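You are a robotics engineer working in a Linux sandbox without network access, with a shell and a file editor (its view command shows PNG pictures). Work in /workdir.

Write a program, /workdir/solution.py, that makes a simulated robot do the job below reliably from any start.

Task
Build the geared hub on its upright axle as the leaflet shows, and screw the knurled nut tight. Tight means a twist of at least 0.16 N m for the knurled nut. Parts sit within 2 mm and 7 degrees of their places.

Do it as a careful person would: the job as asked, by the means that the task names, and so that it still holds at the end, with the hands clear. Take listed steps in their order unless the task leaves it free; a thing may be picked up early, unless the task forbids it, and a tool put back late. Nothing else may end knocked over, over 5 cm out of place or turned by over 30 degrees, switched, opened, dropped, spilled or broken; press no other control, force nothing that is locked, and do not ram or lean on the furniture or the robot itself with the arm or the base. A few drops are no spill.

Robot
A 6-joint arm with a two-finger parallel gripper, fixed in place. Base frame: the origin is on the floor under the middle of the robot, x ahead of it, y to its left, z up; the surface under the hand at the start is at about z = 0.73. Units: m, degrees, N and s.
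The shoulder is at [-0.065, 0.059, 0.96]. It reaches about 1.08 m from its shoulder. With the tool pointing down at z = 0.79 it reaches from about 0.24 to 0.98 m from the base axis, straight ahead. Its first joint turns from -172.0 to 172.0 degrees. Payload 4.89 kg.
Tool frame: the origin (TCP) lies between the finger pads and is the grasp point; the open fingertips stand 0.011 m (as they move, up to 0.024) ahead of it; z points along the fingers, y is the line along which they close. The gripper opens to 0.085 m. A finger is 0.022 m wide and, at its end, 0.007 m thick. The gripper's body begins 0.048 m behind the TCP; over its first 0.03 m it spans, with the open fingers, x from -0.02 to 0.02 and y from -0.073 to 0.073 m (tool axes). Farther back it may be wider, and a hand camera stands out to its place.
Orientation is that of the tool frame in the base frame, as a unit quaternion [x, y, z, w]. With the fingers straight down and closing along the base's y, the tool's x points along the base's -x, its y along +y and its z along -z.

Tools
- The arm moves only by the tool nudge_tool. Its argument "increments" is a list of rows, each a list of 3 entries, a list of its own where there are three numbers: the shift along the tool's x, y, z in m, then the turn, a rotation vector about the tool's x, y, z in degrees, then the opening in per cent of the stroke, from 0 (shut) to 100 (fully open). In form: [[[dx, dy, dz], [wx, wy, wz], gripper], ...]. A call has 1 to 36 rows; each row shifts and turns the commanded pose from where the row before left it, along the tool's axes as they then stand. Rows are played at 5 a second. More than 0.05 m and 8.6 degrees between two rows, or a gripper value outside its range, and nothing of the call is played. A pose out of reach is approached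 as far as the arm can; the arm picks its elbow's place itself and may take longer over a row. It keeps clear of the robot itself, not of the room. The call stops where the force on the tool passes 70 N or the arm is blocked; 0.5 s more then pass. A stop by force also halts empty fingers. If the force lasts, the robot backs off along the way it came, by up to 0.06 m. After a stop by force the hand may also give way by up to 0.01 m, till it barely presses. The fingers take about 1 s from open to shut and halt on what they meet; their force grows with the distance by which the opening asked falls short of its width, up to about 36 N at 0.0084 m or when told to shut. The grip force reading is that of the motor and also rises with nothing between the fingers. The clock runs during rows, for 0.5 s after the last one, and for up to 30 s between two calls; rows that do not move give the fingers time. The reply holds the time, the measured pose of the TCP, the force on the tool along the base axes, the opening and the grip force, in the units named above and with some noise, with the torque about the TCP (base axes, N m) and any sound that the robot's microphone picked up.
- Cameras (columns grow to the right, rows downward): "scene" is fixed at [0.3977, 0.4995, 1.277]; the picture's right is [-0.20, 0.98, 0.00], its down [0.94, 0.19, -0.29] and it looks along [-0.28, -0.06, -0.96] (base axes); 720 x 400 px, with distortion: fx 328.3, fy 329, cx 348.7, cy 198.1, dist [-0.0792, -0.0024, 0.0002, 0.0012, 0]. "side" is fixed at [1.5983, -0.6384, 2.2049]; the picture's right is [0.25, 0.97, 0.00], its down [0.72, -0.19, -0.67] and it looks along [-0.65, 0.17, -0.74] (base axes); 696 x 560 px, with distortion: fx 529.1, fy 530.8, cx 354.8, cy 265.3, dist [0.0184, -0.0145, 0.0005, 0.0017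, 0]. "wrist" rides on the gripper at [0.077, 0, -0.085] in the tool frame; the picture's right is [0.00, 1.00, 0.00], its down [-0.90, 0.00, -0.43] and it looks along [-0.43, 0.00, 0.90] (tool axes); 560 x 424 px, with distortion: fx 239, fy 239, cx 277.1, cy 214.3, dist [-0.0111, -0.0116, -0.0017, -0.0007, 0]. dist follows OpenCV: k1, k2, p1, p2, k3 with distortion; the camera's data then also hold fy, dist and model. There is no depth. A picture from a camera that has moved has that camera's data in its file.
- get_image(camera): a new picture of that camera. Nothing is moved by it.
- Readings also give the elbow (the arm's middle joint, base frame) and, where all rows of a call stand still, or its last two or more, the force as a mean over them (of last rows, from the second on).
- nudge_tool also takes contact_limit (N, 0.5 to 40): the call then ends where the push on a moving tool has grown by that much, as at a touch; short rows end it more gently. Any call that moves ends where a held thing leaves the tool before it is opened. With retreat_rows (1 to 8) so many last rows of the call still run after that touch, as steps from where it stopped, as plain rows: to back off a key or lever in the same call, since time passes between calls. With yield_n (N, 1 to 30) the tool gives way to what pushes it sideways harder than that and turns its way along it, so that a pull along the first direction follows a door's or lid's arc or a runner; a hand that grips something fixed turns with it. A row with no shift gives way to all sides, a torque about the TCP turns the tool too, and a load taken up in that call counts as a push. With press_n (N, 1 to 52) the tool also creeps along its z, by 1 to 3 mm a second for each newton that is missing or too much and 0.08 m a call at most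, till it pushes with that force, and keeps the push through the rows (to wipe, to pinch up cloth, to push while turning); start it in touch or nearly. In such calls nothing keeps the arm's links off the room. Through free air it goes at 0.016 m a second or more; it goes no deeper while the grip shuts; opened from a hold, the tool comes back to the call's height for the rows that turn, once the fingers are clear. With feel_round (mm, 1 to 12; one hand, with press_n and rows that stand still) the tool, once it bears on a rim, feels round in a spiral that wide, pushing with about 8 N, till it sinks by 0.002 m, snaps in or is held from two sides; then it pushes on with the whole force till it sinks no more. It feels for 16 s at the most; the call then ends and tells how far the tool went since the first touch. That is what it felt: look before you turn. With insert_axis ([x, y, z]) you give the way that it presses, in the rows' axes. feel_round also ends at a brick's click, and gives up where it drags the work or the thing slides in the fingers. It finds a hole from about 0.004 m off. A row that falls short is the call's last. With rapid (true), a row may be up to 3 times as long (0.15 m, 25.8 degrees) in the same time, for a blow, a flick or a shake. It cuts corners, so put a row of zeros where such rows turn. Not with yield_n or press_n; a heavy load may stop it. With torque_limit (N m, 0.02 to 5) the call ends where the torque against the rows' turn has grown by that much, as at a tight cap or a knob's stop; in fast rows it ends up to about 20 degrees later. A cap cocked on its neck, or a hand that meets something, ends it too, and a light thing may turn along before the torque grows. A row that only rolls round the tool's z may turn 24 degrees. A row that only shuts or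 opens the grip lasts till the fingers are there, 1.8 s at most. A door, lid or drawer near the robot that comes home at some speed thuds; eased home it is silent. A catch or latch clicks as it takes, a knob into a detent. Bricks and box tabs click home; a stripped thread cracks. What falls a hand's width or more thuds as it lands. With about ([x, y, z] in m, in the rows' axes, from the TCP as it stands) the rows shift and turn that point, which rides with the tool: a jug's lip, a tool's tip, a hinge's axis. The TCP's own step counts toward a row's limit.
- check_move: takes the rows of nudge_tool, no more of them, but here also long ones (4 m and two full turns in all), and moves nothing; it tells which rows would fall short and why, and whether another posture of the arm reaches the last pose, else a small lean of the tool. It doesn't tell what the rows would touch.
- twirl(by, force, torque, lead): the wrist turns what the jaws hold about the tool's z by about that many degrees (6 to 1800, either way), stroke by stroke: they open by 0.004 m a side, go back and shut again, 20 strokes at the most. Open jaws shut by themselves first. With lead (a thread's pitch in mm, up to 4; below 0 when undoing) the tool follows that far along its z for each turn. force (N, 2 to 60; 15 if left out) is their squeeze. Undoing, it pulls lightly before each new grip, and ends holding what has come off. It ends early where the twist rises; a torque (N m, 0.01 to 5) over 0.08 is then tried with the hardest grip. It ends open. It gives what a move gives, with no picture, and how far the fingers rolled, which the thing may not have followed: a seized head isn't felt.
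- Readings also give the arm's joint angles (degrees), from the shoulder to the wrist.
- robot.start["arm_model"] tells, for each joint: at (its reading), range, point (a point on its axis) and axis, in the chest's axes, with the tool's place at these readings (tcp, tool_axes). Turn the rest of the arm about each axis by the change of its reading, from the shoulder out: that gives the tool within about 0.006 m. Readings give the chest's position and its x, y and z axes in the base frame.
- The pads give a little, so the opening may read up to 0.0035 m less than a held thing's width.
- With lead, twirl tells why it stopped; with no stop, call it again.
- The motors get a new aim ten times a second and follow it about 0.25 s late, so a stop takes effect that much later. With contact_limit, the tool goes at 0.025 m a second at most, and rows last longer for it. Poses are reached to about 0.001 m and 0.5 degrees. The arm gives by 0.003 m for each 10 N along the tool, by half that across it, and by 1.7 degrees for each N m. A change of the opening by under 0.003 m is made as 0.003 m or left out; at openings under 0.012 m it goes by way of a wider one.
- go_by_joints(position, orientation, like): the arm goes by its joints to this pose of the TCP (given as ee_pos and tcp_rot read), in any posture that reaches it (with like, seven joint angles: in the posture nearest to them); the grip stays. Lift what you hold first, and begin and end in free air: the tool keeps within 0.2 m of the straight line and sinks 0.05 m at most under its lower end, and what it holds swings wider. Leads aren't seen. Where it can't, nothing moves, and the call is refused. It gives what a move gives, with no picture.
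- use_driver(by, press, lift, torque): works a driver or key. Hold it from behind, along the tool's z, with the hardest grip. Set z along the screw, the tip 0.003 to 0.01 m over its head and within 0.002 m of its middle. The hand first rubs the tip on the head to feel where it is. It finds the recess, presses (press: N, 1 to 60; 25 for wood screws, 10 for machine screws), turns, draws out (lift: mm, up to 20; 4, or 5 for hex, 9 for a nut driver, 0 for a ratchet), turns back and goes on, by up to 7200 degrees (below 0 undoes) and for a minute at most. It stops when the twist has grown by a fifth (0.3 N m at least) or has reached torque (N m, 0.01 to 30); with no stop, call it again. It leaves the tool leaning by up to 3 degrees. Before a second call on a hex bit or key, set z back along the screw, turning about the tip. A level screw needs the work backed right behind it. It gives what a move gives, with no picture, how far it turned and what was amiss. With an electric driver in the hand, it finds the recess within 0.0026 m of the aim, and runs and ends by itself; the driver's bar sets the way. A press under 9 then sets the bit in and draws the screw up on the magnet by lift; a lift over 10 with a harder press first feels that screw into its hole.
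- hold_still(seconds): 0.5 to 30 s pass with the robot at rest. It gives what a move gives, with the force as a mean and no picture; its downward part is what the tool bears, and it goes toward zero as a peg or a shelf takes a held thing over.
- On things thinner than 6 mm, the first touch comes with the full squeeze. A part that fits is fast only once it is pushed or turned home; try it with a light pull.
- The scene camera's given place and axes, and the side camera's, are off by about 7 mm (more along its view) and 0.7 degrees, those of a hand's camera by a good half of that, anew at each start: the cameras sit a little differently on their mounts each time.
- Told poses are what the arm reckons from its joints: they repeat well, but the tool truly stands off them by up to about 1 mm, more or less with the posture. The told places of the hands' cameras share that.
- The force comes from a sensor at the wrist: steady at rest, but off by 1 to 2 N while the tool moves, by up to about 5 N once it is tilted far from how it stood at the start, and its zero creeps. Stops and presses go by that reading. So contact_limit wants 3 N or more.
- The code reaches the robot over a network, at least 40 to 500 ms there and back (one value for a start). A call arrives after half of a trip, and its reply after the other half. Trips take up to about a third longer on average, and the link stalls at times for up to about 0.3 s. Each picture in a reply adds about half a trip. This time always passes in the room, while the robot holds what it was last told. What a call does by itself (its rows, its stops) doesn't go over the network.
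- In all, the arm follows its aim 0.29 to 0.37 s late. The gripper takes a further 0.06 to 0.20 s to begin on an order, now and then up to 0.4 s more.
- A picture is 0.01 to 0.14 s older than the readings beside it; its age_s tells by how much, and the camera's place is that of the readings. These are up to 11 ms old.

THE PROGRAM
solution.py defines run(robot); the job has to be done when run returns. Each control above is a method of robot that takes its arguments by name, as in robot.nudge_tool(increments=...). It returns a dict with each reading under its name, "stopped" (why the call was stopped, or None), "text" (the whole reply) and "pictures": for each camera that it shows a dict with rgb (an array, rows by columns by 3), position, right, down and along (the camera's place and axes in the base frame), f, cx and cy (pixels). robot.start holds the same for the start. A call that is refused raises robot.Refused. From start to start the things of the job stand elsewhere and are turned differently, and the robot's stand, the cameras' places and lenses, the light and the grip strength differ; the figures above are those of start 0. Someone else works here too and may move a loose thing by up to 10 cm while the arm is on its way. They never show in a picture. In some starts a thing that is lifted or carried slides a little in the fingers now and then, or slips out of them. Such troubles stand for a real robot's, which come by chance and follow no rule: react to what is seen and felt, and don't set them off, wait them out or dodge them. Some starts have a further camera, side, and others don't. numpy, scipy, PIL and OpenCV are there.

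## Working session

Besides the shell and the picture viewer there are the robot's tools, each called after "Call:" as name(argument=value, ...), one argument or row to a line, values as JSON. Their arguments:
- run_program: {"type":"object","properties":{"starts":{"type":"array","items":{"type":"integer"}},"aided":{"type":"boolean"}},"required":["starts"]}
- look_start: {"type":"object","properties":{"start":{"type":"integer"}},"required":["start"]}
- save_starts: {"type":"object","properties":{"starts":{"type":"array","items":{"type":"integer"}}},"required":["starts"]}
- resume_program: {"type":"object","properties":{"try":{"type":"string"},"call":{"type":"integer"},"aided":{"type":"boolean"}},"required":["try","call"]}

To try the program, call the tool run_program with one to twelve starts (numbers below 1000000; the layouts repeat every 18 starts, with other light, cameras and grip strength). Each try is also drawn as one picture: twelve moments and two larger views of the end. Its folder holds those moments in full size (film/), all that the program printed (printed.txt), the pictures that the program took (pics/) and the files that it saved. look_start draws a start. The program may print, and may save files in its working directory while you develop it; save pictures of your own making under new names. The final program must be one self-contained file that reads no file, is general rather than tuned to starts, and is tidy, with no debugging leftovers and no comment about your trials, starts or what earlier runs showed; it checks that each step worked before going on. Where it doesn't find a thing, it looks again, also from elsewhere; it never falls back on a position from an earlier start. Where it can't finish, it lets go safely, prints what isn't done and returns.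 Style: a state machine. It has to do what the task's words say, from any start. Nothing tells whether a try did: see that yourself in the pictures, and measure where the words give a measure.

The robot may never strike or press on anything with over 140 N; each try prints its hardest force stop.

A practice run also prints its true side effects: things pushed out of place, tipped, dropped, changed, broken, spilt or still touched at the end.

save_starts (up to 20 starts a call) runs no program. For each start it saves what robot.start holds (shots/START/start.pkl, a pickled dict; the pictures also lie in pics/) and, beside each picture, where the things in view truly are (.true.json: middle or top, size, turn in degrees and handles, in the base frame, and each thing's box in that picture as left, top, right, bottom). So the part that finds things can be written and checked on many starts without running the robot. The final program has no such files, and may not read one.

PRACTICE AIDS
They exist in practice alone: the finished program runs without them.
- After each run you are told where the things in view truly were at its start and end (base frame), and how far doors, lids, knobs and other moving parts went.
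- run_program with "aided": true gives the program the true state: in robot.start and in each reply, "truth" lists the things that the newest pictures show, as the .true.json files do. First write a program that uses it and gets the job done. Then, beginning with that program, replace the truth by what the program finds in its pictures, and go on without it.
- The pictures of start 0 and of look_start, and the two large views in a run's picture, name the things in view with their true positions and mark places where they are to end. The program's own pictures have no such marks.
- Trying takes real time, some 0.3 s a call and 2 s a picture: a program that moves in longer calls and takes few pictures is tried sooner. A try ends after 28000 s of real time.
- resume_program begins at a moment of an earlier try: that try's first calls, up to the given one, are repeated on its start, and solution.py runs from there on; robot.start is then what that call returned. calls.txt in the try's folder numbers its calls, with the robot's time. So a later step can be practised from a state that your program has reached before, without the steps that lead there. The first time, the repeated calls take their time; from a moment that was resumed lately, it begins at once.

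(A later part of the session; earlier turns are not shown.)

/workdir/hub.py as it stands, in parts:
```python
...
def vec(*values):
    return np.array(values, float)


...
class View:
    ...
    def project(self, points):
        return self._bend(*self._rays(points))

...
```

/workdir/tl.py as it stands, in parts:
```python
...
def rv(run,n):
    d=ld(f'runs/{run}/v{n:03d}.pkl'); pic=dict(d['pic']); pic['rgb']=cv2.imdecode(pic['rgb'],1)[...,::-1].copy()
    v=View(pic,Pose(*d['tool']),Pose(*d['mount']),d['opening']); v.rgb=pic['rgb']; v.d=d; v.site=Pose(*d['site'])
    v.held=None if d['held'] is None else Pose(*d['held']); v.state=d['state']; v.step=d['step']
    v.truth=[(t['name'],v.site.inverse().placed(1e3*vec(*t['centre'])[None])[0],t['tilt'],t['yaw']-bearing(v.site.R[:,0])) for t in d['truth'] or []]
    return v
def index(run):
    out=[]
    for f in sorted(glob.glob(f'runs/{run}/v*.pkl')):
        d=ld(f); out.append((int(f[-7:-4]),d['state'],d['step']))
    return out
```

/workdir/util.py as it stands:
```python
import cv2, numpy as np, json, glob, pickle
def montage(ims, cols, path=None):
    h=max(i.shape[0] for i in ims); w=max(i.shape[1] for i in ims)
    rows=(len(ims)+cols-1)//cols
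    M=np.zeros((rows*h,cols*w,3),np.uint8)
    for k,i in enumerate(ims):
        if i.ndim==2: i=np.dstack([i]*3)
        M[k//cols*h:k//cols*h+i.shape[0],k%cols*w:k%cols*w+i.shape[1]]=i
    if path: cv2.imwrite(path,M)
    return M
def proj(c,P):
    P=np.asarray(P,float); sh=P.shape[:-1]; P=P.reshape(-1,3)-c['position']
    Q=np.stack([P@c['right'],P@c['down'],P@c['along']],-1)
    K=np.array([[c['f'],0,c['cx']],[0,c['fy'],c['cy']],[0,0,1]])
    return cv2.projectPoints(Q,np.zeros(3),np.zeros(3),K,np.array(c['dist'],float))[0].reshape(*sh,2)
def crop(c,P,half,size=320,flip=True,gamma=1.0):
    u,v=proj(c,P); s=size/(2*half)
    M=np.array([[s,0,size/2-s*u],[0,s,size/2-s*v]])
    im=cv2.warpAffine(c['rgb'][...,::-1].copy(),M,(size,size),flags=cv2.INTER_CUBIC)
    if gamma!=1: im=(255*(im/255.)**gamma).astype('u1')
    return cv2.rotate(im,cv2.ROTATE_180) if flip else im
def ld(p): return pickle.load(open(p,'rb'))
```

Call:
run_program(
  starts=[18,22,25,26,28,29,31,33],
  aided=true,
)

```text
start 18: the program ran to its end; ended at 1726 s after 1152 calls; force stops 0; side effects: none; picture: runs/032_start18/film.png
truly, at the start (base frame, m): red bearing middle [0.075, 0.495, 0.753], turned 0.0 degrees; planet cage middle [-0.029, 0.43, 0.747], turned -112.0 degrees; planet gear middle [0.181, 0.487, 0.747], turned -161.0 degrees; planet gear middle [0.234, 0.454, 0.747], turned -157.0 degrees; planet gear middle [0.481, 0.426, 0.738], turned -26.0 degrees; planet gear middle [0.515, 0.722, 0.747], turned -18.0 degrees; cage plate middle [0.075, 0.585, 0.753], turned 0.0 degrees; gear ring middle [-0.063, 0.744, 0.754], turned 24.0 degrees; cross clutch middle [0.075, 0.68, 0.753], turned 0.0 degrees; hub shell middle [-0.139, 0.551, 0.769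], turned -153.0 degrees; blue bearing middle [0.526, 0.465, 0.746], turned -57.0 degrees; dust cover middle [0.405, 0.64, 0.753], turned 0.0 degrees; axle sleeve middle [0.518, 0.506, 0.746], turned -89.0 degrees; knurled nut middle [0.398, 0.576, 0.747], turned 168.0 degrees; blue nipple driver middle [-0.29, 0.608, 0.796], turned 0.0 degrees; hub axle middle [0.205, 0.61, 0.799], turned 0.0 degrees
truly, at the end (base frame, m): red bearing middle [0.205, 0.61, 0.771], turned 0.0 degrees; planet cage middle [0.206, 0.61, 0.782], turned -179.0 degrees; planet pin middle [0.222, 0.61, 0.793], turned 90.0 degrees; planet gear middle [0.181, 0.487, 0.747], turned -161.0 degrees; planet pin middle [0.206, 0.594, 0.793], turned -23.0 degrees; planet gear middle [0.234, 0.454, 0.747], turned -157.0 degrees; planet gear middle [0.481, 0.425, 0.735], turned -33.0 degrees; planet pin middle [0.2, 0.623, 0.791], turned -109.0 degrees; planet gear middle [0.515, 0.722, 0.747], turned -18.0 degrees; cage plate middle [0.075, 0.585, 0.753], turned 0.0 degrees; gear ring middle [-0.063, 0.744, 0.754], turned 24.0 degrees; cross clutch middle [0.075, 0.68, 0.753], turned 0.0 degrees; hub shell middle [-0.139, 0.551, 0.769], turned -153.0 degrees; blue bearing middle [0.526, 0.465, 0.746], turned -57.0 degrees; dust cover middle [0.405, 0.64, 0.753], turned 0.0 degrees; axle sleeve middle [0.518, 0.506, 0.746], turned -89.0 degrees
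The red bearing slipped out of the fingers.
The red bearing is in place.
The planet cage slipped out of the fingers.
The planet cage is in place.
The planet pin slipped out of the fingers.
The planet pin slipped out of the fingers.
The planet pin is in place.
The planet pin slipped out of the fingers.
The planet pin is in place.
The planet pin slipped out of the fingers.
The planet pin is in place.
The planet pin slipped out of the fingers.
The planet pin slipped out of the fingers.
Giving up: no progress in state SURVEY.
Not fitted: 1 x planet pin, 4 x planet gear, 1 x cage plate, 1 x gear ring, 1 x cross clutch, 1 x hub shell, 1 x blue bearing, 1 x dust cover, 1 x axle sleeve, 1 x knurled nut.
The nut is not tight.

start 22: the program ran to its end; ended at 1025 s after 664 calls; force stops 0; side effects: none; picture: runs/032_start22/film.png
truly, at the start (base frame, m): red bearing middle [0.025, 0.595, 0.753], turned 0.0 degrees; planet cage middle [-0.091, 0.524, 0.745], turned 42.0 degrees; planet gear middle [0.111, 0.548, 0.747], turned -53.0 degrees; planet gear middle [0.389, 0.626, 0.747], turned 82.0 degrees; planet gear middle [0.404, 0.838, 0.747], turned 30.0 degrees; planet gear middle [0.452, 0.775, 0.747], turned 24.0 degrees; cage plate middle [0.025, 0.685, 0.753], turned 0.0 degrees; gear ring middle [-0.05, 0.743, 0.754], turned 85.0 degrees; cross clutch middle [0.025, 0.78, 0.753], turned 0.0 degrees; hub shell middle [-0.151, 0.709, 0.769], turned 47.0 degrees; blue bearing middle [0.148, 0.799, 0.746], turned -86.0 degrees; dust cover middle [0.355, 0.74, 0.753], turned 0.0 degrees; axle sleeve middle [0.501, 0.654, 0.746], turned 58.0 degrees; knurled nut middle [0.032, 0.736, 0.747], turned -85.0 degrees; hub axle middle [0.155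, 0.71, 0.799], turned 0.0 degrees; hub gear parts board middle [0.155, 0.69, 0.741], turned 0.0 degrees
truly, at the end (base frame, m): red bearing middle [0.155, 0.71, 0.771], turned -1.0 degrees; planet cage middle [0.155, 0.71, 0.782], turned -14.0 degrees; planet pin middle [0.165, 0.724, 0.791], turned -157.0 degrees; planet gear middle [0.111, 0.548, 0.747], turned -53.0 degrees; planet gear middle [0.389, 0.626, 0.747], turned 82.0 degrees; planet pin middle [0.171, 0.706, 0.793], turned -78.0 degrees; planet gear middle [0.404, 0.838, 0.747], turned 30.0 degrees; planet pin middle [0.151, 0.694, 0.793], turned -15.0 degrees; planet gear middle [0.452, 0.775, 0.747], turned 24.0 degrees; cage plate middle [0.025, 0.685, 0.753], turned 0.0 degrees; gear ring middle [-0.05, 0.743, 0.754], turned 85.0 degrees; cross clutch middle [0.025, 0.78, 0.753], turned 0.0 degrees; hub shell middle [-0.151, 0.709, 0.769], turned 47.0 degrees; blue bearing middle [0.148, 0.799, 0.746], turned -86.0 degrees; dust cover middle [0.355, 0.74, 0.753], turned 0.0 degrees; axle sleeve middle [0.501, 0.654, 0.746], turned 58.0 degrees
The red bearing slipped out of the fingers.
The red bearing is in place.
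The planet cage slipped out of the fingers.
The planet cage is in place.
The planet pin slipped out of the fingers.
The planet pin is in place.
The planet pin slipped out of the fingers.
The planet pin is in place.
The planet pin slipped out of the fingers.
The planet pin is in place.
Giving up: no progress in state SURVEY.
Not fitted: 1 x planet pin, 4 x planet gear, 1 x cage plate, 1 x gear ring, 1 x cross clutch, 1 x hub shell, 1 x blue bearing, 1 x dust cover, 1 x axle sleeve, 1 x knurled nut.
The nut is not tight.

start 25: the program ran to its end; ended at 1773 s after 1152 calls; force stops 0; side effects: none; picture: runs/032_start25/film.png
truly, at the start (base frame, m): red bearing middle [0.125, 0.545, 0.753], turned 0.0 degrees; planet cage middle [0.032, 0.581, 0.749], turned 136.0 degrees; planet gear middle [0.342, 0.503, 0.747], turned -17.0 degrees; planet gear middle [0.371, 0.774, 0.747], turned 17.0 degrees; planet gear middle [0.396, 0.731, 0.747], turned 127.0 degrees; planet gear middle [0.583, 0.554, 0.747], turned -68.0 degrees; cage plate middle [0.125, 0.635, 0.753], turned 0.0 degrees; gear ring middle [0.27, 0.511, 0.754], turned -151.0 degrees; cross clutch middle [0.125, 0.73, 0.753], turned 0.0 degrees; hub shell middle [-0.084, 0.645, 0.769], turned 146.0 degrees; blue bearing middle [0.432, 0.622, 0.746], turned -87.0 degrees; dust cover middle [0.455, 0.69, 0.753], turned 0.0 degrees; axle sleeve middle [0.61, 0.712, 0.746], turned -69.0 degrees; knurled nut middle [0.459, 0.495, 0.747], turned -6.0 degrees; blue nipple driver middle [-0.24, 0.658, 0.796], turned 0.0 degrees; hub axle middle [0.255, 0.66, 0.799], turned 0.0 degrees
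truly, at the end (base frame, m): red bearing middle [0.255, 0.66, 0.771], turned -1.0 degrees; planet cage middle [0.255, 0.66, 0.782], turned -179.0 degrees; planet gear middle [0.271, 0.66, 0.794], turned 12.0 degrees; cage plate middle [0.255, 0.66, 0.802], turned 2.0 degrees; gear ring middle [0.255, 0.659, 0.791], turned -150.0 degrees; cross clutch middle [0.256, 0.66, 0.809], turned 2.0 degrees; hub shell middle [0.042, 0.629, 0.78], turned -82.0 degrees; blue bearing middle [0.432, 0.622, 0.746], turned -87.0 degrees; dust cover middle [0.455, 0.69, 0.753], turned 0.0 degrees; axle sleeve middle [0.61, 0.712, 0.746], turned -69.0 degrees; knurled nut middle [0.459, 0.495, 0.747], turned -6.0 degrees; hub axle middle [0.255, 0.66, 0.799], turned 0.0 degrees; hub gear parts board middle [0.255, 0.64, 0.741], turned 0.0 degrees; hub gear leaflet middle [0.166, 0.941, 0.863], turned -2.0 degrees
The red bearing is in place.
The planet cage is in place.
The planet pin slipped out of the fingers.
The planet pin is in place.
The planet pin slipped out of the fingers.
The planet pin is in place.
The planet pin is in place.
The planet pin slipped out of the fingers.
The planet pin is in place.
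The planet gear slipped out of the fingers.
The planet gear is in place.
The planet gear is in place.
The planet gear is in place.
The planet gear slipped out of the fingers.
The planet gear is in place.
The cage plate slipped out of the fingers.
The cage plate is in place.
The gear ring slipped out of the fingers.
The gear ring is in place.
The cross clutch slipped out of the fingers.
The cross clutch is in place.
The hub shell slipped out of the fingers.
Giving up: no progress in state SURVEY.
Not fitted: 1 x hub shell, 1 x blue bearing, 1 x dust cover, 1 x axle sleeve, 1 x knurled nut.
The nut is not tight.

start 26: the program ran to its end; ended at 1065 s after 594 calls; force stops 0; side effects: none; picture: runs/032_start26/film.png
truly, at the start (base frame, m): red bearing middle [0.025, 0.645, 0.753], turned 0.0 degrees; planet cage middle [-0.218, 0.694, 0.749], turned 108.0 degrees; planet gear middle [0.279, 0.593, 0.747], turned 123.0 degrees; planet gear middle [0.316, 0.569, 0.738], turned 178.0 degrees; planet gear middle [0.277, 0.787, 0.747], turned 73.0 degrees; planet gear middle [0.463, 0.662, 0.747], turned -92.0 degrees; cage plate middle [0.025, 0.735, 0.753], turned 0.0 degrees; gear ring middle [-0.084, 0.679, 0.754], turned -143.0 degrees; cross clutch middle [0.025, 0.83, 0.753], turned 0.0 degrees; hub shell middle [-0.097, 0.84, 0.769], turned 124.0 degrees; blue bearing middle [0.126, 0.856, 0.746], turned -76.0 degrees; dust cover middle [0.355, 0.79, 0.753], turned 0.0 degrees; axle sleeve middle [0.501, 0.838, 0.746], turned 129.0 degrees; knurled nut middle [0.286, 0.673, 0.747], turned -89.0 degrees; rim plug middle [-0.326, 0.617, 0.752], turned 0.0 degrees; rim plug middle [-0.326, 0.653, 0.752], turned 0.0 degrees
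truly, at the end (base frame, m): red bearing middle [0.155, 0.76, 0.771], turned -1.0 degrees; planet cage middle [0.156, 0.76, 0.782], turned 89.0 degrees; planet gear middle [0.279, 0.593, 0.747], turned 123.0 degrees; planet pin middle [0.293, 0.67, 0.764], turned -61.0 degrees; planet gear middle [0.316, 0.569, 0.738], turned 178.0 degrees; planet pin middle [0.172, 0.759, 0.793], turned 89.0 degrees; planet gear middle [0.277, 0.787, 0.747], turned 73.0 degrees; planet pin middle [0.155, 0.744, 0.793], turned 8.0 degrees; planet gear middle [0.463, 0.662, 0.747], turned -92.0 degrees; cage plate middle [0.025, 0.735, 0.753], turned 0.0 degrees; gear ring middle [-0.084, 0.679, 0.754], turned -143.0 degrees; cross clutch middle [0.025, 0.83, 0.753], turned 0.0 degrees; hub shell middle [-0.097, 0.84, 0.769], turned 124.0 degrees; blue bearing middle [0.126, 0.856, 0.746], turned -76.0 degrees; dust cover middle [0.355, 0.79, 0.753], turned 0.0 degrees; axle sleeve middle [0.501, 0.838, 0.746], turned 129.0 degrees
The red bearing is in place.
The planet cage is in place.
The planet pin slipped out of the fingers.
The planet pin is in place.
The planet pin is in place.
The planet pin slipped out of the fingers.
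The planet pin is in place.
Giving up: no progress in state SURVEY.
Not fitted: 1 x planet pin, 4 x planet gear, 1 x cage plate, 1 x gear ring, 1 x cross clutch, 1 x hub shell, 1 x blue bearing, 1 x dust cover, 1 x axle sleeve, 1 x knurled nut.
The nut is not tight.

start 28: the program ran to its end; ended at 2319 s after 1368 calls; force stops 0; side effects: none; picture: runs/032_start28/film.png
truly, at the start (base frame, m): red bearing middle [0.125, 0.495, 0.753], turned 0.0 degrees; planet cage middle [-0.005, 0.704, 0.749], turned 152.0 degrees; planet gear middle [0.53, 0.423, 0.735], turned 148.0 degrees; planet gear middle [0.375, 0.587, 0.747], turned 123.0 degrees; planet gear middle [0.266, 0.444, 0.747], turned -91.0 degrees; planet gear middle [0.597, 0.613, 0.747], turned -167.0 degrees; cage plate middle [0.125, 0.585, 0.753], turned 0.0 degrees; gear ring middle [-0.064, 0.462, 0.754], turned -77.0 degrees; cross clutch middle [0.125, 0.68, 0.753], turned 0.0 degrees; hub shell middle [-0.138, 0.598, 0.769], turned -116.0 degrees; blue bearing middle [0.611, 0.428, 0.741], turned 166.0 degrees; dust cover middle [0.455, 0.64, 0.753], turned 0.0 degrees; axle sleeve middle [0.535, 0.724, 0.746], turned 5.0 degrees; knurled nut middle [0.193, 0.724, 0.747], turned 176.0 degrees; rim plug middle [-0.226, 0.467, 0.752], turned 0.0 degrees; rim plug middle [-0.226, 0.503, 0.752], turned 0.0 degrees
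truly, at the end (base frame, m): red bearing middle [0.255, 0.61, 0.771], turned 0.0 degrees; planet cage middle [0.256, 0.61, 0.782], turned -179.0 degrees; planet gear middle [0.271, 0.61, 0.794], turned -124.0 degrees; planet gear middle [0.255, 0.626, 0.794], turned 11.0 degrees; cage plate middle [0.255, 0.61, 0.802], turned 1.0 degrees; gear ring middle [0.255, 0.61, 0.791], turned -68.0 degrees; cross clutch middle [0.255, 0.61, 0.809], turned 89.0 degrees; hub shell middle [0.256, 0.61, 0.799], turned -104.0 degrees; blue bearing middle [0.256, 0.61, 0.826], turned 156.0 degrees; dust cover middle [0.256, 0.61, 0.832], turned -102.0 degrees; axle sleeve middle [0.255, 0.61, 0.84], turned -13.0 degrees; knurled nut middle [0.255, 0.61, 0.849], turned -170.0 degrees; hub axle middle [0.255, 0.61, 0.799], turned 0.0 degrees; hub gear parts board middle [0.255, 0.59, 0.741], turned 0.0 degrees; hub gear leaflet middle [0.221, 0.902, 0.863], turned 4.0 degrees
The red bearing is in place.
The planet cage is in place.
The planet pin slipped out of the fingers.
The planet pin is in place.
The planet pin is in place.
The planet pin is in place.
The planet pin slipped out of the fingers.
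The planet pin is in place.
The planet gear slipped out of the fingers.
The planet gear is in place.
The planet gear is in place.
The planet gear is in place.
The planet gear slipped out of the fingers.
The planet gear is in place.
The cage plate slipped out of the fingers.
The cage plate is in place.
The gear ring slipped out of the fingers.
The gear ring is in place.
The cross clutch slipped out of the fingers.
The cross clutch is in place.
The hub shell slipped out of the fingers.
The hub shell is in place.
The blue bearing slipped out of the fingers.
The blue bearing is in place.
The dust cover slipped out of the fingers.
The dust cover is in place.
The axle sleeve slipped out of the fingers.
The axle sleeve is in place.
The knurled nut slipped out of the fingers.
The knurled nut is in place.
The hub is built and its nut is tight.

start 29: the program ran to its end; ended at 1877 s after 1259 calls; force stops 0; side effects: none; picture: runs/032_start29/film.png
truly, at the start (base frame, m): red bearing middle [0.075, 0.545, 0.753], turned 0.0 degrees; planet cage middle [0.232, 0.515, 0.749], turned -15.0 degrees; planet gear middle [0.055, 0.59, 0.747], turned -76.0 degrees; planet gear middle [0.173, 0.763, 0.747], turned 58.0 degrees; planet gear middle [0.524, 0.464, 0.735], turned 151.0 degrees; planet gear middle [0.561, 0.616, 0.747], turned 136.0 degrees; cage plate middle [0.075, 0.635, 0.753], turned 0.0 degrees; gear ring middle [-0.109, 0.775, 0.754], turned -48.0 degrees; cross clutch middle [0.075, 0.73, 0.753], turned 0.0 degrees; hub shell middle [-0.139, 0.613, 0.769], turned 92.0 degrees; blue bearing middle [0.281, 0.783, 0.746], turned 30.0 degrees; dust cover middle [0.405, 0.69, 0.753], turned 0.0 degrees; axle sleeve middle [0.563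, 0.693, 0.746], turned -174.0 degrees; knurled nut middle [0.389, 0.638, 0.747], turned 47.0 degrees; blue nipple driver middle [-0.29, 0.658, 0.796], turned 0.0 degrees; rim plug middle [-0.276, 0.517, 0.752], turned 0.0 degrees
truly, at the end (base frame, m): red bearing middle [0.205, 0.66, 0.771], turned 0.0 degrees; planet cage middle [0.206, 0.66, 0.782], turned -1.0 degrees; planet gear middle [0.19, 0.66, 0.794], turned -36.0 degrees; cage plate middle [0.206, 0.66, 0.802], turned 180.0 degrees; gear ring middle [0.206, 0.66, 0.791], turned -45.0 degrees; cross clutch middle [0.205, 0.66, 0.809], turned -91.0 degrees; hub shell middle [0.205, 0.66, 0.799], turned 77.0 degrees; blue bearing middle [0.205, 0.66, 0.826], turned 21.0 degrees; dust cover middle [0.205, 0.66, 0.832], turned -66.0 degrees; axle sleeve middle [0.205, 0.66, 0.84], turned 129.0 degrees; knurled nut middle [0.205, 0.66, 0.849], turned 66.0 degrees; hub axle middle [0.205, 0.66, 0.799], turned 0.0 degrees; hub gear parts board middle [0.205, 0.64, 0.741], turned 0.0 degrees; hub gear leaflet middle [0.256, 0.916, 0.863], turned -2.0 degrees
The red bearing is in place.
The planet cage is in place.
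The planet pin slipped out of the fingers.
The planet pin is in place.
The planet pin is in place.
The planet pin is in place.
The planet pin slipped out of the fingers.
The planet pin is in place.
The planet gear slipped out of the fingers.
The planet gear is in place.
The planet gear is in place.
The planet gear is in place.
The planet gear slipped out of the fingers.
The planet gear is in place.
The cage plate slipped out of the fingers.
The cage plate is in place.
The gear ring slipped out of the fingers.
The gear ring is in place.
The cross clutch slipped out of the fingers.
The cross clutch is in place.
The hub shell slipped out of the fingers.
The hub shell is in place.
The blue bearing slipped out of the fingers.
The blue bearing is in place.
The dust cover slipped out of the fingers.
The dust cover is in place.
The axle sleeve slipped out of the fingers.
The axle sleeve is in place.
The knurled nut slipped out of the fingers.
The knurled nut is in place.
The hub is built and its nut is tight.

start 31: the program ran to its end; ended at 1244 s after 848 calls; force stops 0; side effects: none; picture: runs/032_start31/film.png
truly, at the start (base frame, m): red bearing middle [0.332, 0.368, 0.753], turned -45.0 degrees; planet cage middle [0.392, 0.527, 0.749], turned -46.0 degrees; planet gear middle [0.733, 0.294, 0.747], turned -84.0 degrees; planet gear middle [0.636, 0.397, 0.747], turned -131.0 degrees; planet gear middle [0.753, 0.196, 0.747], turned 70.0 degrees; cage plate middle [0.396, 0.431, 0.753], turned -45.0 degrees; gear ring middle [0.36, 0.637, 0.754], turned -78.0 degrees; cross clutch middle [0.463, 0.499, 0.753], turned -45.0 degrees; hub shell middle [0.229, 0.605, 0.769], turned -105.0 degrees; blue bearing middle [0.572, 0.438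, 0.746], turned -19.0 degrees; dust cover middle [0.668, 0.237, 0.753], turned -45.0 degrees; axle sleeve middle [0.808, 0.187, 0.746], turned -5.0 degrees; knurled nut middle [0.787, 0.264, 0.747], turned 25.0 degrees; blue nipple driver middle [0.154, 0.706, 0.796], turned -45.0 degrees; rim plug middle [0.09, 0.622, 0.752], turned -45.0 degrees; rim plug middle [0.064, 0.596, 0.752], turned -45.0 degrees
truly, at the end (base frame, m): red bearing middle [0.506, 0.357, 0.771], turned -39.0 degrees; planet cage middle [0.506, 0.357, 0.782], turned -46.0 degrees; planet pin middle [0.495, 0.369, 0.793], turned -112.0 degrees; planet gear middle [0.517, 0.345, 0.794], turned 146.0 degrees; planet gear middle [0.494, 0.346, 0.794], turned -79.0 degrees; planet pin middle [0.494, 0.346, 0.793], turned -46.0 degrees; planet gear middle [0.157, 0.043, 0.051], turned -123.0 degrees; planet gear middle [0.518, 0.368, 0.794], turned -104.0 degrees; cage plate middle [0.396, 0.431, 0.753], turned -45.0 degrees; gear ring middle [0.36, 0.637, 0.754], turned -78.0 degrees; cross clutch middle [0.463, 0.499, 0.753], turned -45.0 degrees; hub shell middle [0.229, 0.605, 0.769], turned -105.0 degrees; blue bearing middle [0.572, 0.438, 0.746], turned -19.0 degrees; dust cover middle [0.668, 0.237, 0.753], turned -45.0 degrees; axle sleeve middle [0.808, 0.187, 0.746], turned -5.0 degrees; knurled nut middle [0.787, 0.264, 0.747], turned 25.0 degrees
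The red bearing is in place.
The planet cage is in place.
The planet pin slipped out of the fingers.
The planet pin is in place.
The planet pin is in place.
The planet pin slipped out of the fingers.
The planet pin is in place.
The planet pin slipped out of the fingers.
The planet pin is in place.
The planet gear slipped out of the fingers.
The planet gear is in place.
The planet gear is in place.
The planet gear is in place.
The planet gear slipped out of the fingers.
Giving up: no progress in state SURVEY.
Not fitted: 1 x planet gear, 1 x cage plate, 1 x gear ring, 1 x cross clutch, 1 x hub shell, 1 x blue bearing, 1 x dust cover, 1 x axle sleeve, 1 x knurled nut.
The nut is not tight.

start 33: the program ran to its end; ended at 1165 s after 642 calls; force stops 0; side effects: none; picture: runs/032_start33/film.png
truly, at the start (base frame, m): red bearing middle [0.125, 0.595, 0.753], turned 0.0 degrees; planet cage middle [-0.057, 0.648, 0.749], turned 139.0 degrees; planet pin middle [0.38, 0.585, 0.754], turned 0.0 degrees; planet gear middle [0.399, 0.521, 0.735], turned -36.0 degrees; planet pin middle [0.43, 0.585, 0.754], turned 0.0 degrees; planet gear middle [0.435, 0.51, 0.735], turned 77.0 degrees; planet pin middle [0.48, 0.585, 0.754], turned 0.0 degrees; planet gear middle [0.327, 0.546, 0.747], turned 117.0 degrees; planet pin middle [0.53, 0.585, 0.754], turned 0.0 degrees; planet gear middle [0.637, 0.651, 0.747], turned 143.0 degrees; cage plate middle [0.125, 0.685, 0.753], turned 0.0 degrees; gear ring middle [0.053, 0.556, 0.754], turned -51.0 degrees; cross clutch middle [0.125, 0.78, 0.753], turned 0.0 degrees; hub shell middle [-0.143, 0.795, 0.769], turned 15.0 degrees; blue bearing middle [0.439, 0.647, 0.746], turned -74.0 degrees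; dust cover middle [0.455, 0.74, 0.753], turned 0.0 degrees
truly, at the end (base frame, m): red bearing middle [0.255, 0.71, 0.771], turned -6.0 degrees; planet cage middle [0.255, 0.71, 0.782], turned 90.0 degrees; planet pin middle [0.239, 0.71, 0.793], turned -91.0 degrees; planet gear middle [0.256, 0.694, 0.804], turned -126.0 degrees; planet gear middle [0.255, 0.727, 0.794], turned -101.0 degrees; planet gear middle [0.271, 0.71, 0.794], turned -145.0 degrees; planet gear middle [0.256, 0.694, 0.794], turned 145.0 degrees; cage plate middle [0.125, 0.685, 0.753], turned 0.0 degrees; gear ring middle [0.053, 0.556, 0.754], turned -51.0 degrees; cross clutch middle [0.125, 0.78, 0.753], turned 0.0 degrees; hub shell middle [-0.143, 0.795, 0.769], turned 15.0 degrees; blue bearing middle [0.439, 0.647, 0.746], turned -74.0 degrees; dust cover middle [0.455, 0.74, 0.753], turned 0.0 degrees; axle sleeve middle [0.623, 0.732, 0.746], turned -91.0 degrees; knurled nut middle [0.36, 0.671, 0.747], turned 156.0 degrees; hub axle middle [0.255, 0.71, 0.799], turned 0.0 degrees
The red bearing is in place.
The planet cage is in place.
The planet pin is in place.
The planet pin is in place.
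The planet pin is in place.
The planet pin is in place.
The planet gear is in place.
The planet gear is in place.
The planet gear is in place.
The planet gear slipped out of the fingers.
Giving up: no progress in state SURVEY.
Not fitted: 1 x planet gear, 1 x cage plate, 1 x gear ring, 1 x cross clutch, 1 x hub shell, 1 x blue bearing, 1 x dust cover, 1 x axle sleeve, 1 x knurled nut.
The nut is not tight.
```

```bash
cd /workdir; for r in runs/032*; do awk -v r=${r#runs/032_} '/forced drop/{fd=$5"/"$7} /^AFTER_DROP/{s=$3" "$5} /dropped at/{d=$3$4$5; f=1} f&&/truth|over/{print r, s, fd, d, substr($0,index($0,"TRUE")); f=0; fd="real"}' $r/log.txt; done | sed 's/start//; s/yaw.*//'
```

```text
18 0 bearing 6/9 [0.43,5.18,149.19] TRUE [-43.7, -41.3, 17.5] tilt 0 
18 1 cage 9/12 [-0.49,2.76,154.49] TRUE [-50.7, -26.3, 21.5] tilt 0 
18 2 pin 8/13 [26.74,-34.18,164.68] TRUE [126.3, -65.6, 12.5] tilt 0 
18 2 pin real [224.67,-132.03,93.08] TRUE [225.1, -125.8, 12.5] tilt 0 
18 3 pin 11/15 [21.8,-0.68,164.98] TRUE [1.3, -15.4, 51.5] tilt 0 
18 4 pin 18/26 [13.73,11.43,165.18] TRUE [17.4, 1.6, 51.5] tilt 0 
18 5 pin real [125.58,-72.97,63.87] TRUE [126.3, -65.6, 12.5] tilt 0 
18 5 pin 15/15 [-22.69,-0.11,163.77] TRUE [-4.6, 13.7, 49.5] tilt 90 
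22 0 bearing 3/9 [-43.44,-33.1,150.65] TRUE [-130.6, -115.4, 10.9] tilt 0 
22 1 cage 13/12 [3.68,2.69,155.01] TRUE [-0.6, -0.5, 39.9] tilt 0 
22 2 pin 12/12 [-5.92,-22.31,164.5] TRUE [-30.6, -84.4, 1.9] tilt 90 
22 3 pin 13/13 [20.68,-5.8,163.18] TRUE [-4.6, -16.5, 50.9] tilt 0 
22 4 pin 24/27 [4.87,21.99,164.99] TRUE [8.4, 13.5, 48.9] tilt 90 
25 2 pin 10/13 [-0.96,-24.33,163.64] TRUE [89.0, -50.2, 2.5] tilt 90 
25 3 pin 5/15 [73.28,-66.56,113.12] TRUE [89.0, -50.2, 2.5] tilt 90 
25 5 pin 10/15 [1.91,-5.31,164.72] TRUE [0.1, -15.0, 51.5] tilt 0 
25 6 gear 6/9 [-0.83,-22.9,152.12] TRUE [86.9, -156.2, 5.5] tilt 0 
25 9 gear 13/14 [-22.3,0.05,151.51] TRUE [1.1, -15.0, 52.5] tilt 0 
25 10 plate 3/8 [-25.81,-5.15,148.21] TRUE [-119.9, -19.8, 11.5] tilt 20 
25 11 ring 3/9 [4.32,-49.01,156.5] TRUE [1.9, -141.0, 12.5] tilt 0 
25 12 clutch 9/9 [0.1,0.01,149.5] TRUE [-49.7, 93.1, 3.5] tilt 180 
25 13 shell 12/14 [0.61,-0.19,195.2] TRUE [-212.9, -29.6, 38.5] tilt 90 
26 2 pin  [85.58,-57.7,133.07] TRUE [124.2, -125.5, 12.3] tilt 0 
26 4 pin real [111.17,-76.34,101.74] TRUE [137.2, -90.5, 22.3] tilt 0 
28 2 pin 9/13 [-0.07,-24.54,166.03] TRUE [105.2, -58.8, 12.4] tilt 0 
28 5 pin 11/15 [-22.39,-0.51,163.8] TRUE [0.4, 15.5, 51.4] tilt 0 
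28 6 gear 8/8 [0.27,-22.28,152.12] TRUE [-16.8, -33.5, 19.4] tilt 0 
28 9 gear 15/16 [-22.39,-1.32,152.92] TRUE [-15.7, -1.5, 52.4] tilt 0 
28 10 plate 3/8 [-25.09,-5.81,146.81] TRUE [-116.7, -21.3, 11.4] tilt 20 
28 11 ring 9/14 [-29.4,-12.0,156.8] TRUE [-122.8, -62.3, 16.4] tilt 9 
28 12 clutch 6/9 [-0.28,-1.37,149.1] TRUE [-56.6, 31.6, 17.4] tilt 0 
28 13 shell 6/16 [-180.89,-5.64,149.2] TRUE [-284.7, -24.9, 27.4] tilt 0 
28 14 bearing 9/15 [57.07,-21.11,150.4] TRUE [164.2, -56.9, 4.4] tilt 0 
28 15 cover 4/8 [-0.08,0.63,148.5] VERIFY step 15 dust cover call 1147
28 16 sleeve 13/13 [-0.58,0.72,151.4] TRUE [68.5, 68.3, 9.4] tilt 90 
28 17 nut 3/8 [-12.13,22.56,150.79] TRUE [-61.4, 112.6, 5.4] tilt 0 
29 2 pin 10/13 [-0.06,-21.98,164.35] TRUE [98.6, -47.1, 1.8] tilt 90 
29 5 pin 11/15 [-23.2,-0.23,164.76] TRUE [0.5, -15.3, 50.8] tilt 0 
29 6 gear 7/9 [0.44,-23.18,151.16] TRUE [0.5, -15.3, 51.8] tilt 0 
29 9 gear 15/15 [-23.0,1.18,150.06] TRUE [0.5, -15.3, 51.8] tilt 0 
29 10 plate 5/8 [0.02,-0.18,149.26] TRUE [-95.4, -40.5, 9.8] tilt 161 
29 11 ring 7/14 [-85.85,29.66,134.86] TRUE [-189.6, 70.3, 11.8] tilt 0 
29 12 clutch 9/9 [-0.19,-0.08,150.56] TRUE [-43.6, 42.6, 16.8] tilt 0 
29 13 shell 6/14 [-125.36,-17.11,159.56] TRUE [-259.5, -34.8, 26.8] tilt 0 
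29 14 bearing 6/9 [0.01,0.11,151.36] TRUE [30.4, 47.7, 17.8] tilt 0 
29 15 cover 7/8 [1.0,-0.79,149.26] VERIFY step 15 dust cover call 1071
29 16 sleeve 6/15 [148.98,14.47,110.26] TRUE [264.4, 26.2, 3.8] tilt 0 
29 17 nut 5/10 [26.21,-3.45,150.75] TRUE [131.5, -15.1, 4.8] tilt 0 
31 2 pin 8/13 [27.65,-34.28,164.42]   over planet pin [-0.14, -16.77, 48.64] lean 2.2 spin 0.2 score 0.09 off [-0.46, -0.98, -2.36] 
31 4 pin 9/26 [70.47,-65.28,107.11] TRUE [16.5, -0.3, 51.1] tilt 0 
31 5 pin 11/15 [-22.43,0.73,163.42] TRUE [-0.4, -15.9, 51.1] tilt 0 
31 6 gear 9/9 [0.89,-22.62,152.31] TRUE [15.2, -65.4, 5.1] tilt 0 
31 9 gear 8/14 [-14.76,-12.25,151.52] TRUE [-0.4, -15.9, 52.1] tilt 0 
33 9 gear 15/16 [-22.55,0.97,151.65] TRUE [-0.5, 17.0, 52.3] tilt 180 
```

```bash
cd /workdir && export OMP_NUM_THREADS=1 OPENBLAS_NUM_THREADS=1 && cat > t_v.py <<'E'
from tl import *
def crop(v,p,half,size=300):
    c=v.project(p); s=size/(2*half); M=np.array([[s,0,size/2-s*c[0]],[0,s,size/2-s*c[1]]])
    im=cv2.warpAffine(np.ascontiguousarray(v.rgb[...,::-1]),M,(size,size),flags=cv2.INTER_CUBIC); return (255*(im/255.)**.75).astype('u1')
def after_last_drop(run):
    call=int(sorted(glob.glob(f'runs/{run}/s*_AFTER_DROP.pkl'))[-1].split('/s')[-1][:4])
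    return call,[(n,s) for n,s,_ in index(run) if ld(f'runs/{run}/v{n:03d}.pkl')['call']>call]
if __name__=='__main__':
    ims=[]
    for run,p in (('032_start18',vec(-4.6,13.7,49.5)),('032_start22',vec(8.4,13.5,49)),('032_start26',vec(137.2,-90.5,22.3))):
        call,I=after_last_drop(run); print(run,call,I[:8])
        ims+=[crop(rv(run,n),p,55) for n,s in I[:5]]
    montage(ims,5,'t.png')
E
python t_v.py; grep -E "^(LOCATE|SURVEY|SEARCH|GRASP|VERIFY|AFTER)|located|over|truth" runs/032_start26/log.txt | tail -32 | cut -c1-150
```

```text
032_start18 810 [(148, 'VERIFY'), (149, 'VERIFY'), (150, 'SEARCH_NEARBY'), (151, 'SEARCH_NEARBY'), (152, 'SEARCH_NEARBY'), (153, 'SEARCH_NEARBY'), (154, 'LOCATE'), (155, 'LOCATE')]
032_start22 402 [(78, 'VERIFY'), (79, 'VERIFY'), (80, 'SEARCH_NEARBY'), (81, 'SEARCH_NEARBY'), (82, 'SEARCH_NEARBY'), (83, 'SEARCH_NEARBY'), (84, 'LOCATE'), (85, 'LOCATE')]
032_start26 312 [(58, 'SEARCH_NEARBY'), (59, 'SEARCH_NEARBY'), (60, 'SEARCH_NEARBY'), (61, 'SEARCH_NEARBY'), (62, 'LOCATE'), (63, 'LOCATE'), (64, 'GRASP'), (65, 'CARRY')]
VERIFY step 4 planet pin call 351
  over planet pin [0.42, 15.48, 51.58] lean 2.3 spin -0.0 score 0.59 off [0.01, -0.63, 0.58] TRUE [0.3, 15.6, 51.3] tilt 0 yaw 178
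LOCATE step 5 planet pin call 359
SURVEY step 5 planet pin call 359
  loose dust cover [200.23, 29.23, 11.0] lean 0.0 spin 0.0 score 0.83
LOCATE step 5 planet pin call 395
SEARCH_NEARBY step 5 planet pin call 401
  truth TRUE [137.2, -90.5, 22.3] tilt 0 yaw -61
LOCATE step 5 planet pin call 413
SURVEY step 5 planet pin call 413
  loose dust cover [200.16, 29.45, 11.0] lean 0.0 spin 0.0 score 0.85
LOCATE step 5 planet pin call 449
SEARCH_NEARBY step 5 planet pin call 455
  truth TRUE [-0.7, -16.4, 51.3] tilt 0 yaw 8
LOCATE step 5 planet pin call 467
SURVEY step 5 planet pin call 467
  loose dust cover [199.68, 29.43, 11.0] lean 0.0 spin 0.0 score 0.83
LOCATE step 5 planet pin call 503
SURVEY step 5 planet pin call 503
  loose dust cover [199.71, 29.4, 11.0] lean 0.0 spin 0.0 score 0.83
LOCATE step 5 planet pin call 539
SEARCH_NEARBY step 5 planet pin call 545
  truth TRUE [137.2, -90.5, 22.3] tilt 0 yaw -61
LOCATE step 5 planet pin call 557
SEARCH_NEARBY step 5 planet pin call 563
  truth TRUE [137.2, -90.5, 22.3] tilt 0 yaw -61
LOCATE step 5 planet pin call 575
SEARCH_NEARBY step 5 planet pin call 581
  truth TRUE [137.2, -90.5, 22.3] tilt 0 yaw -61
LOCATE step 5 planet pin call 593
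SURVEY step 5 planet pin call 593
  loose dust cover [199.71, 29.4, 11.0] lean 0.0 spin 0.0 score 0.83
```

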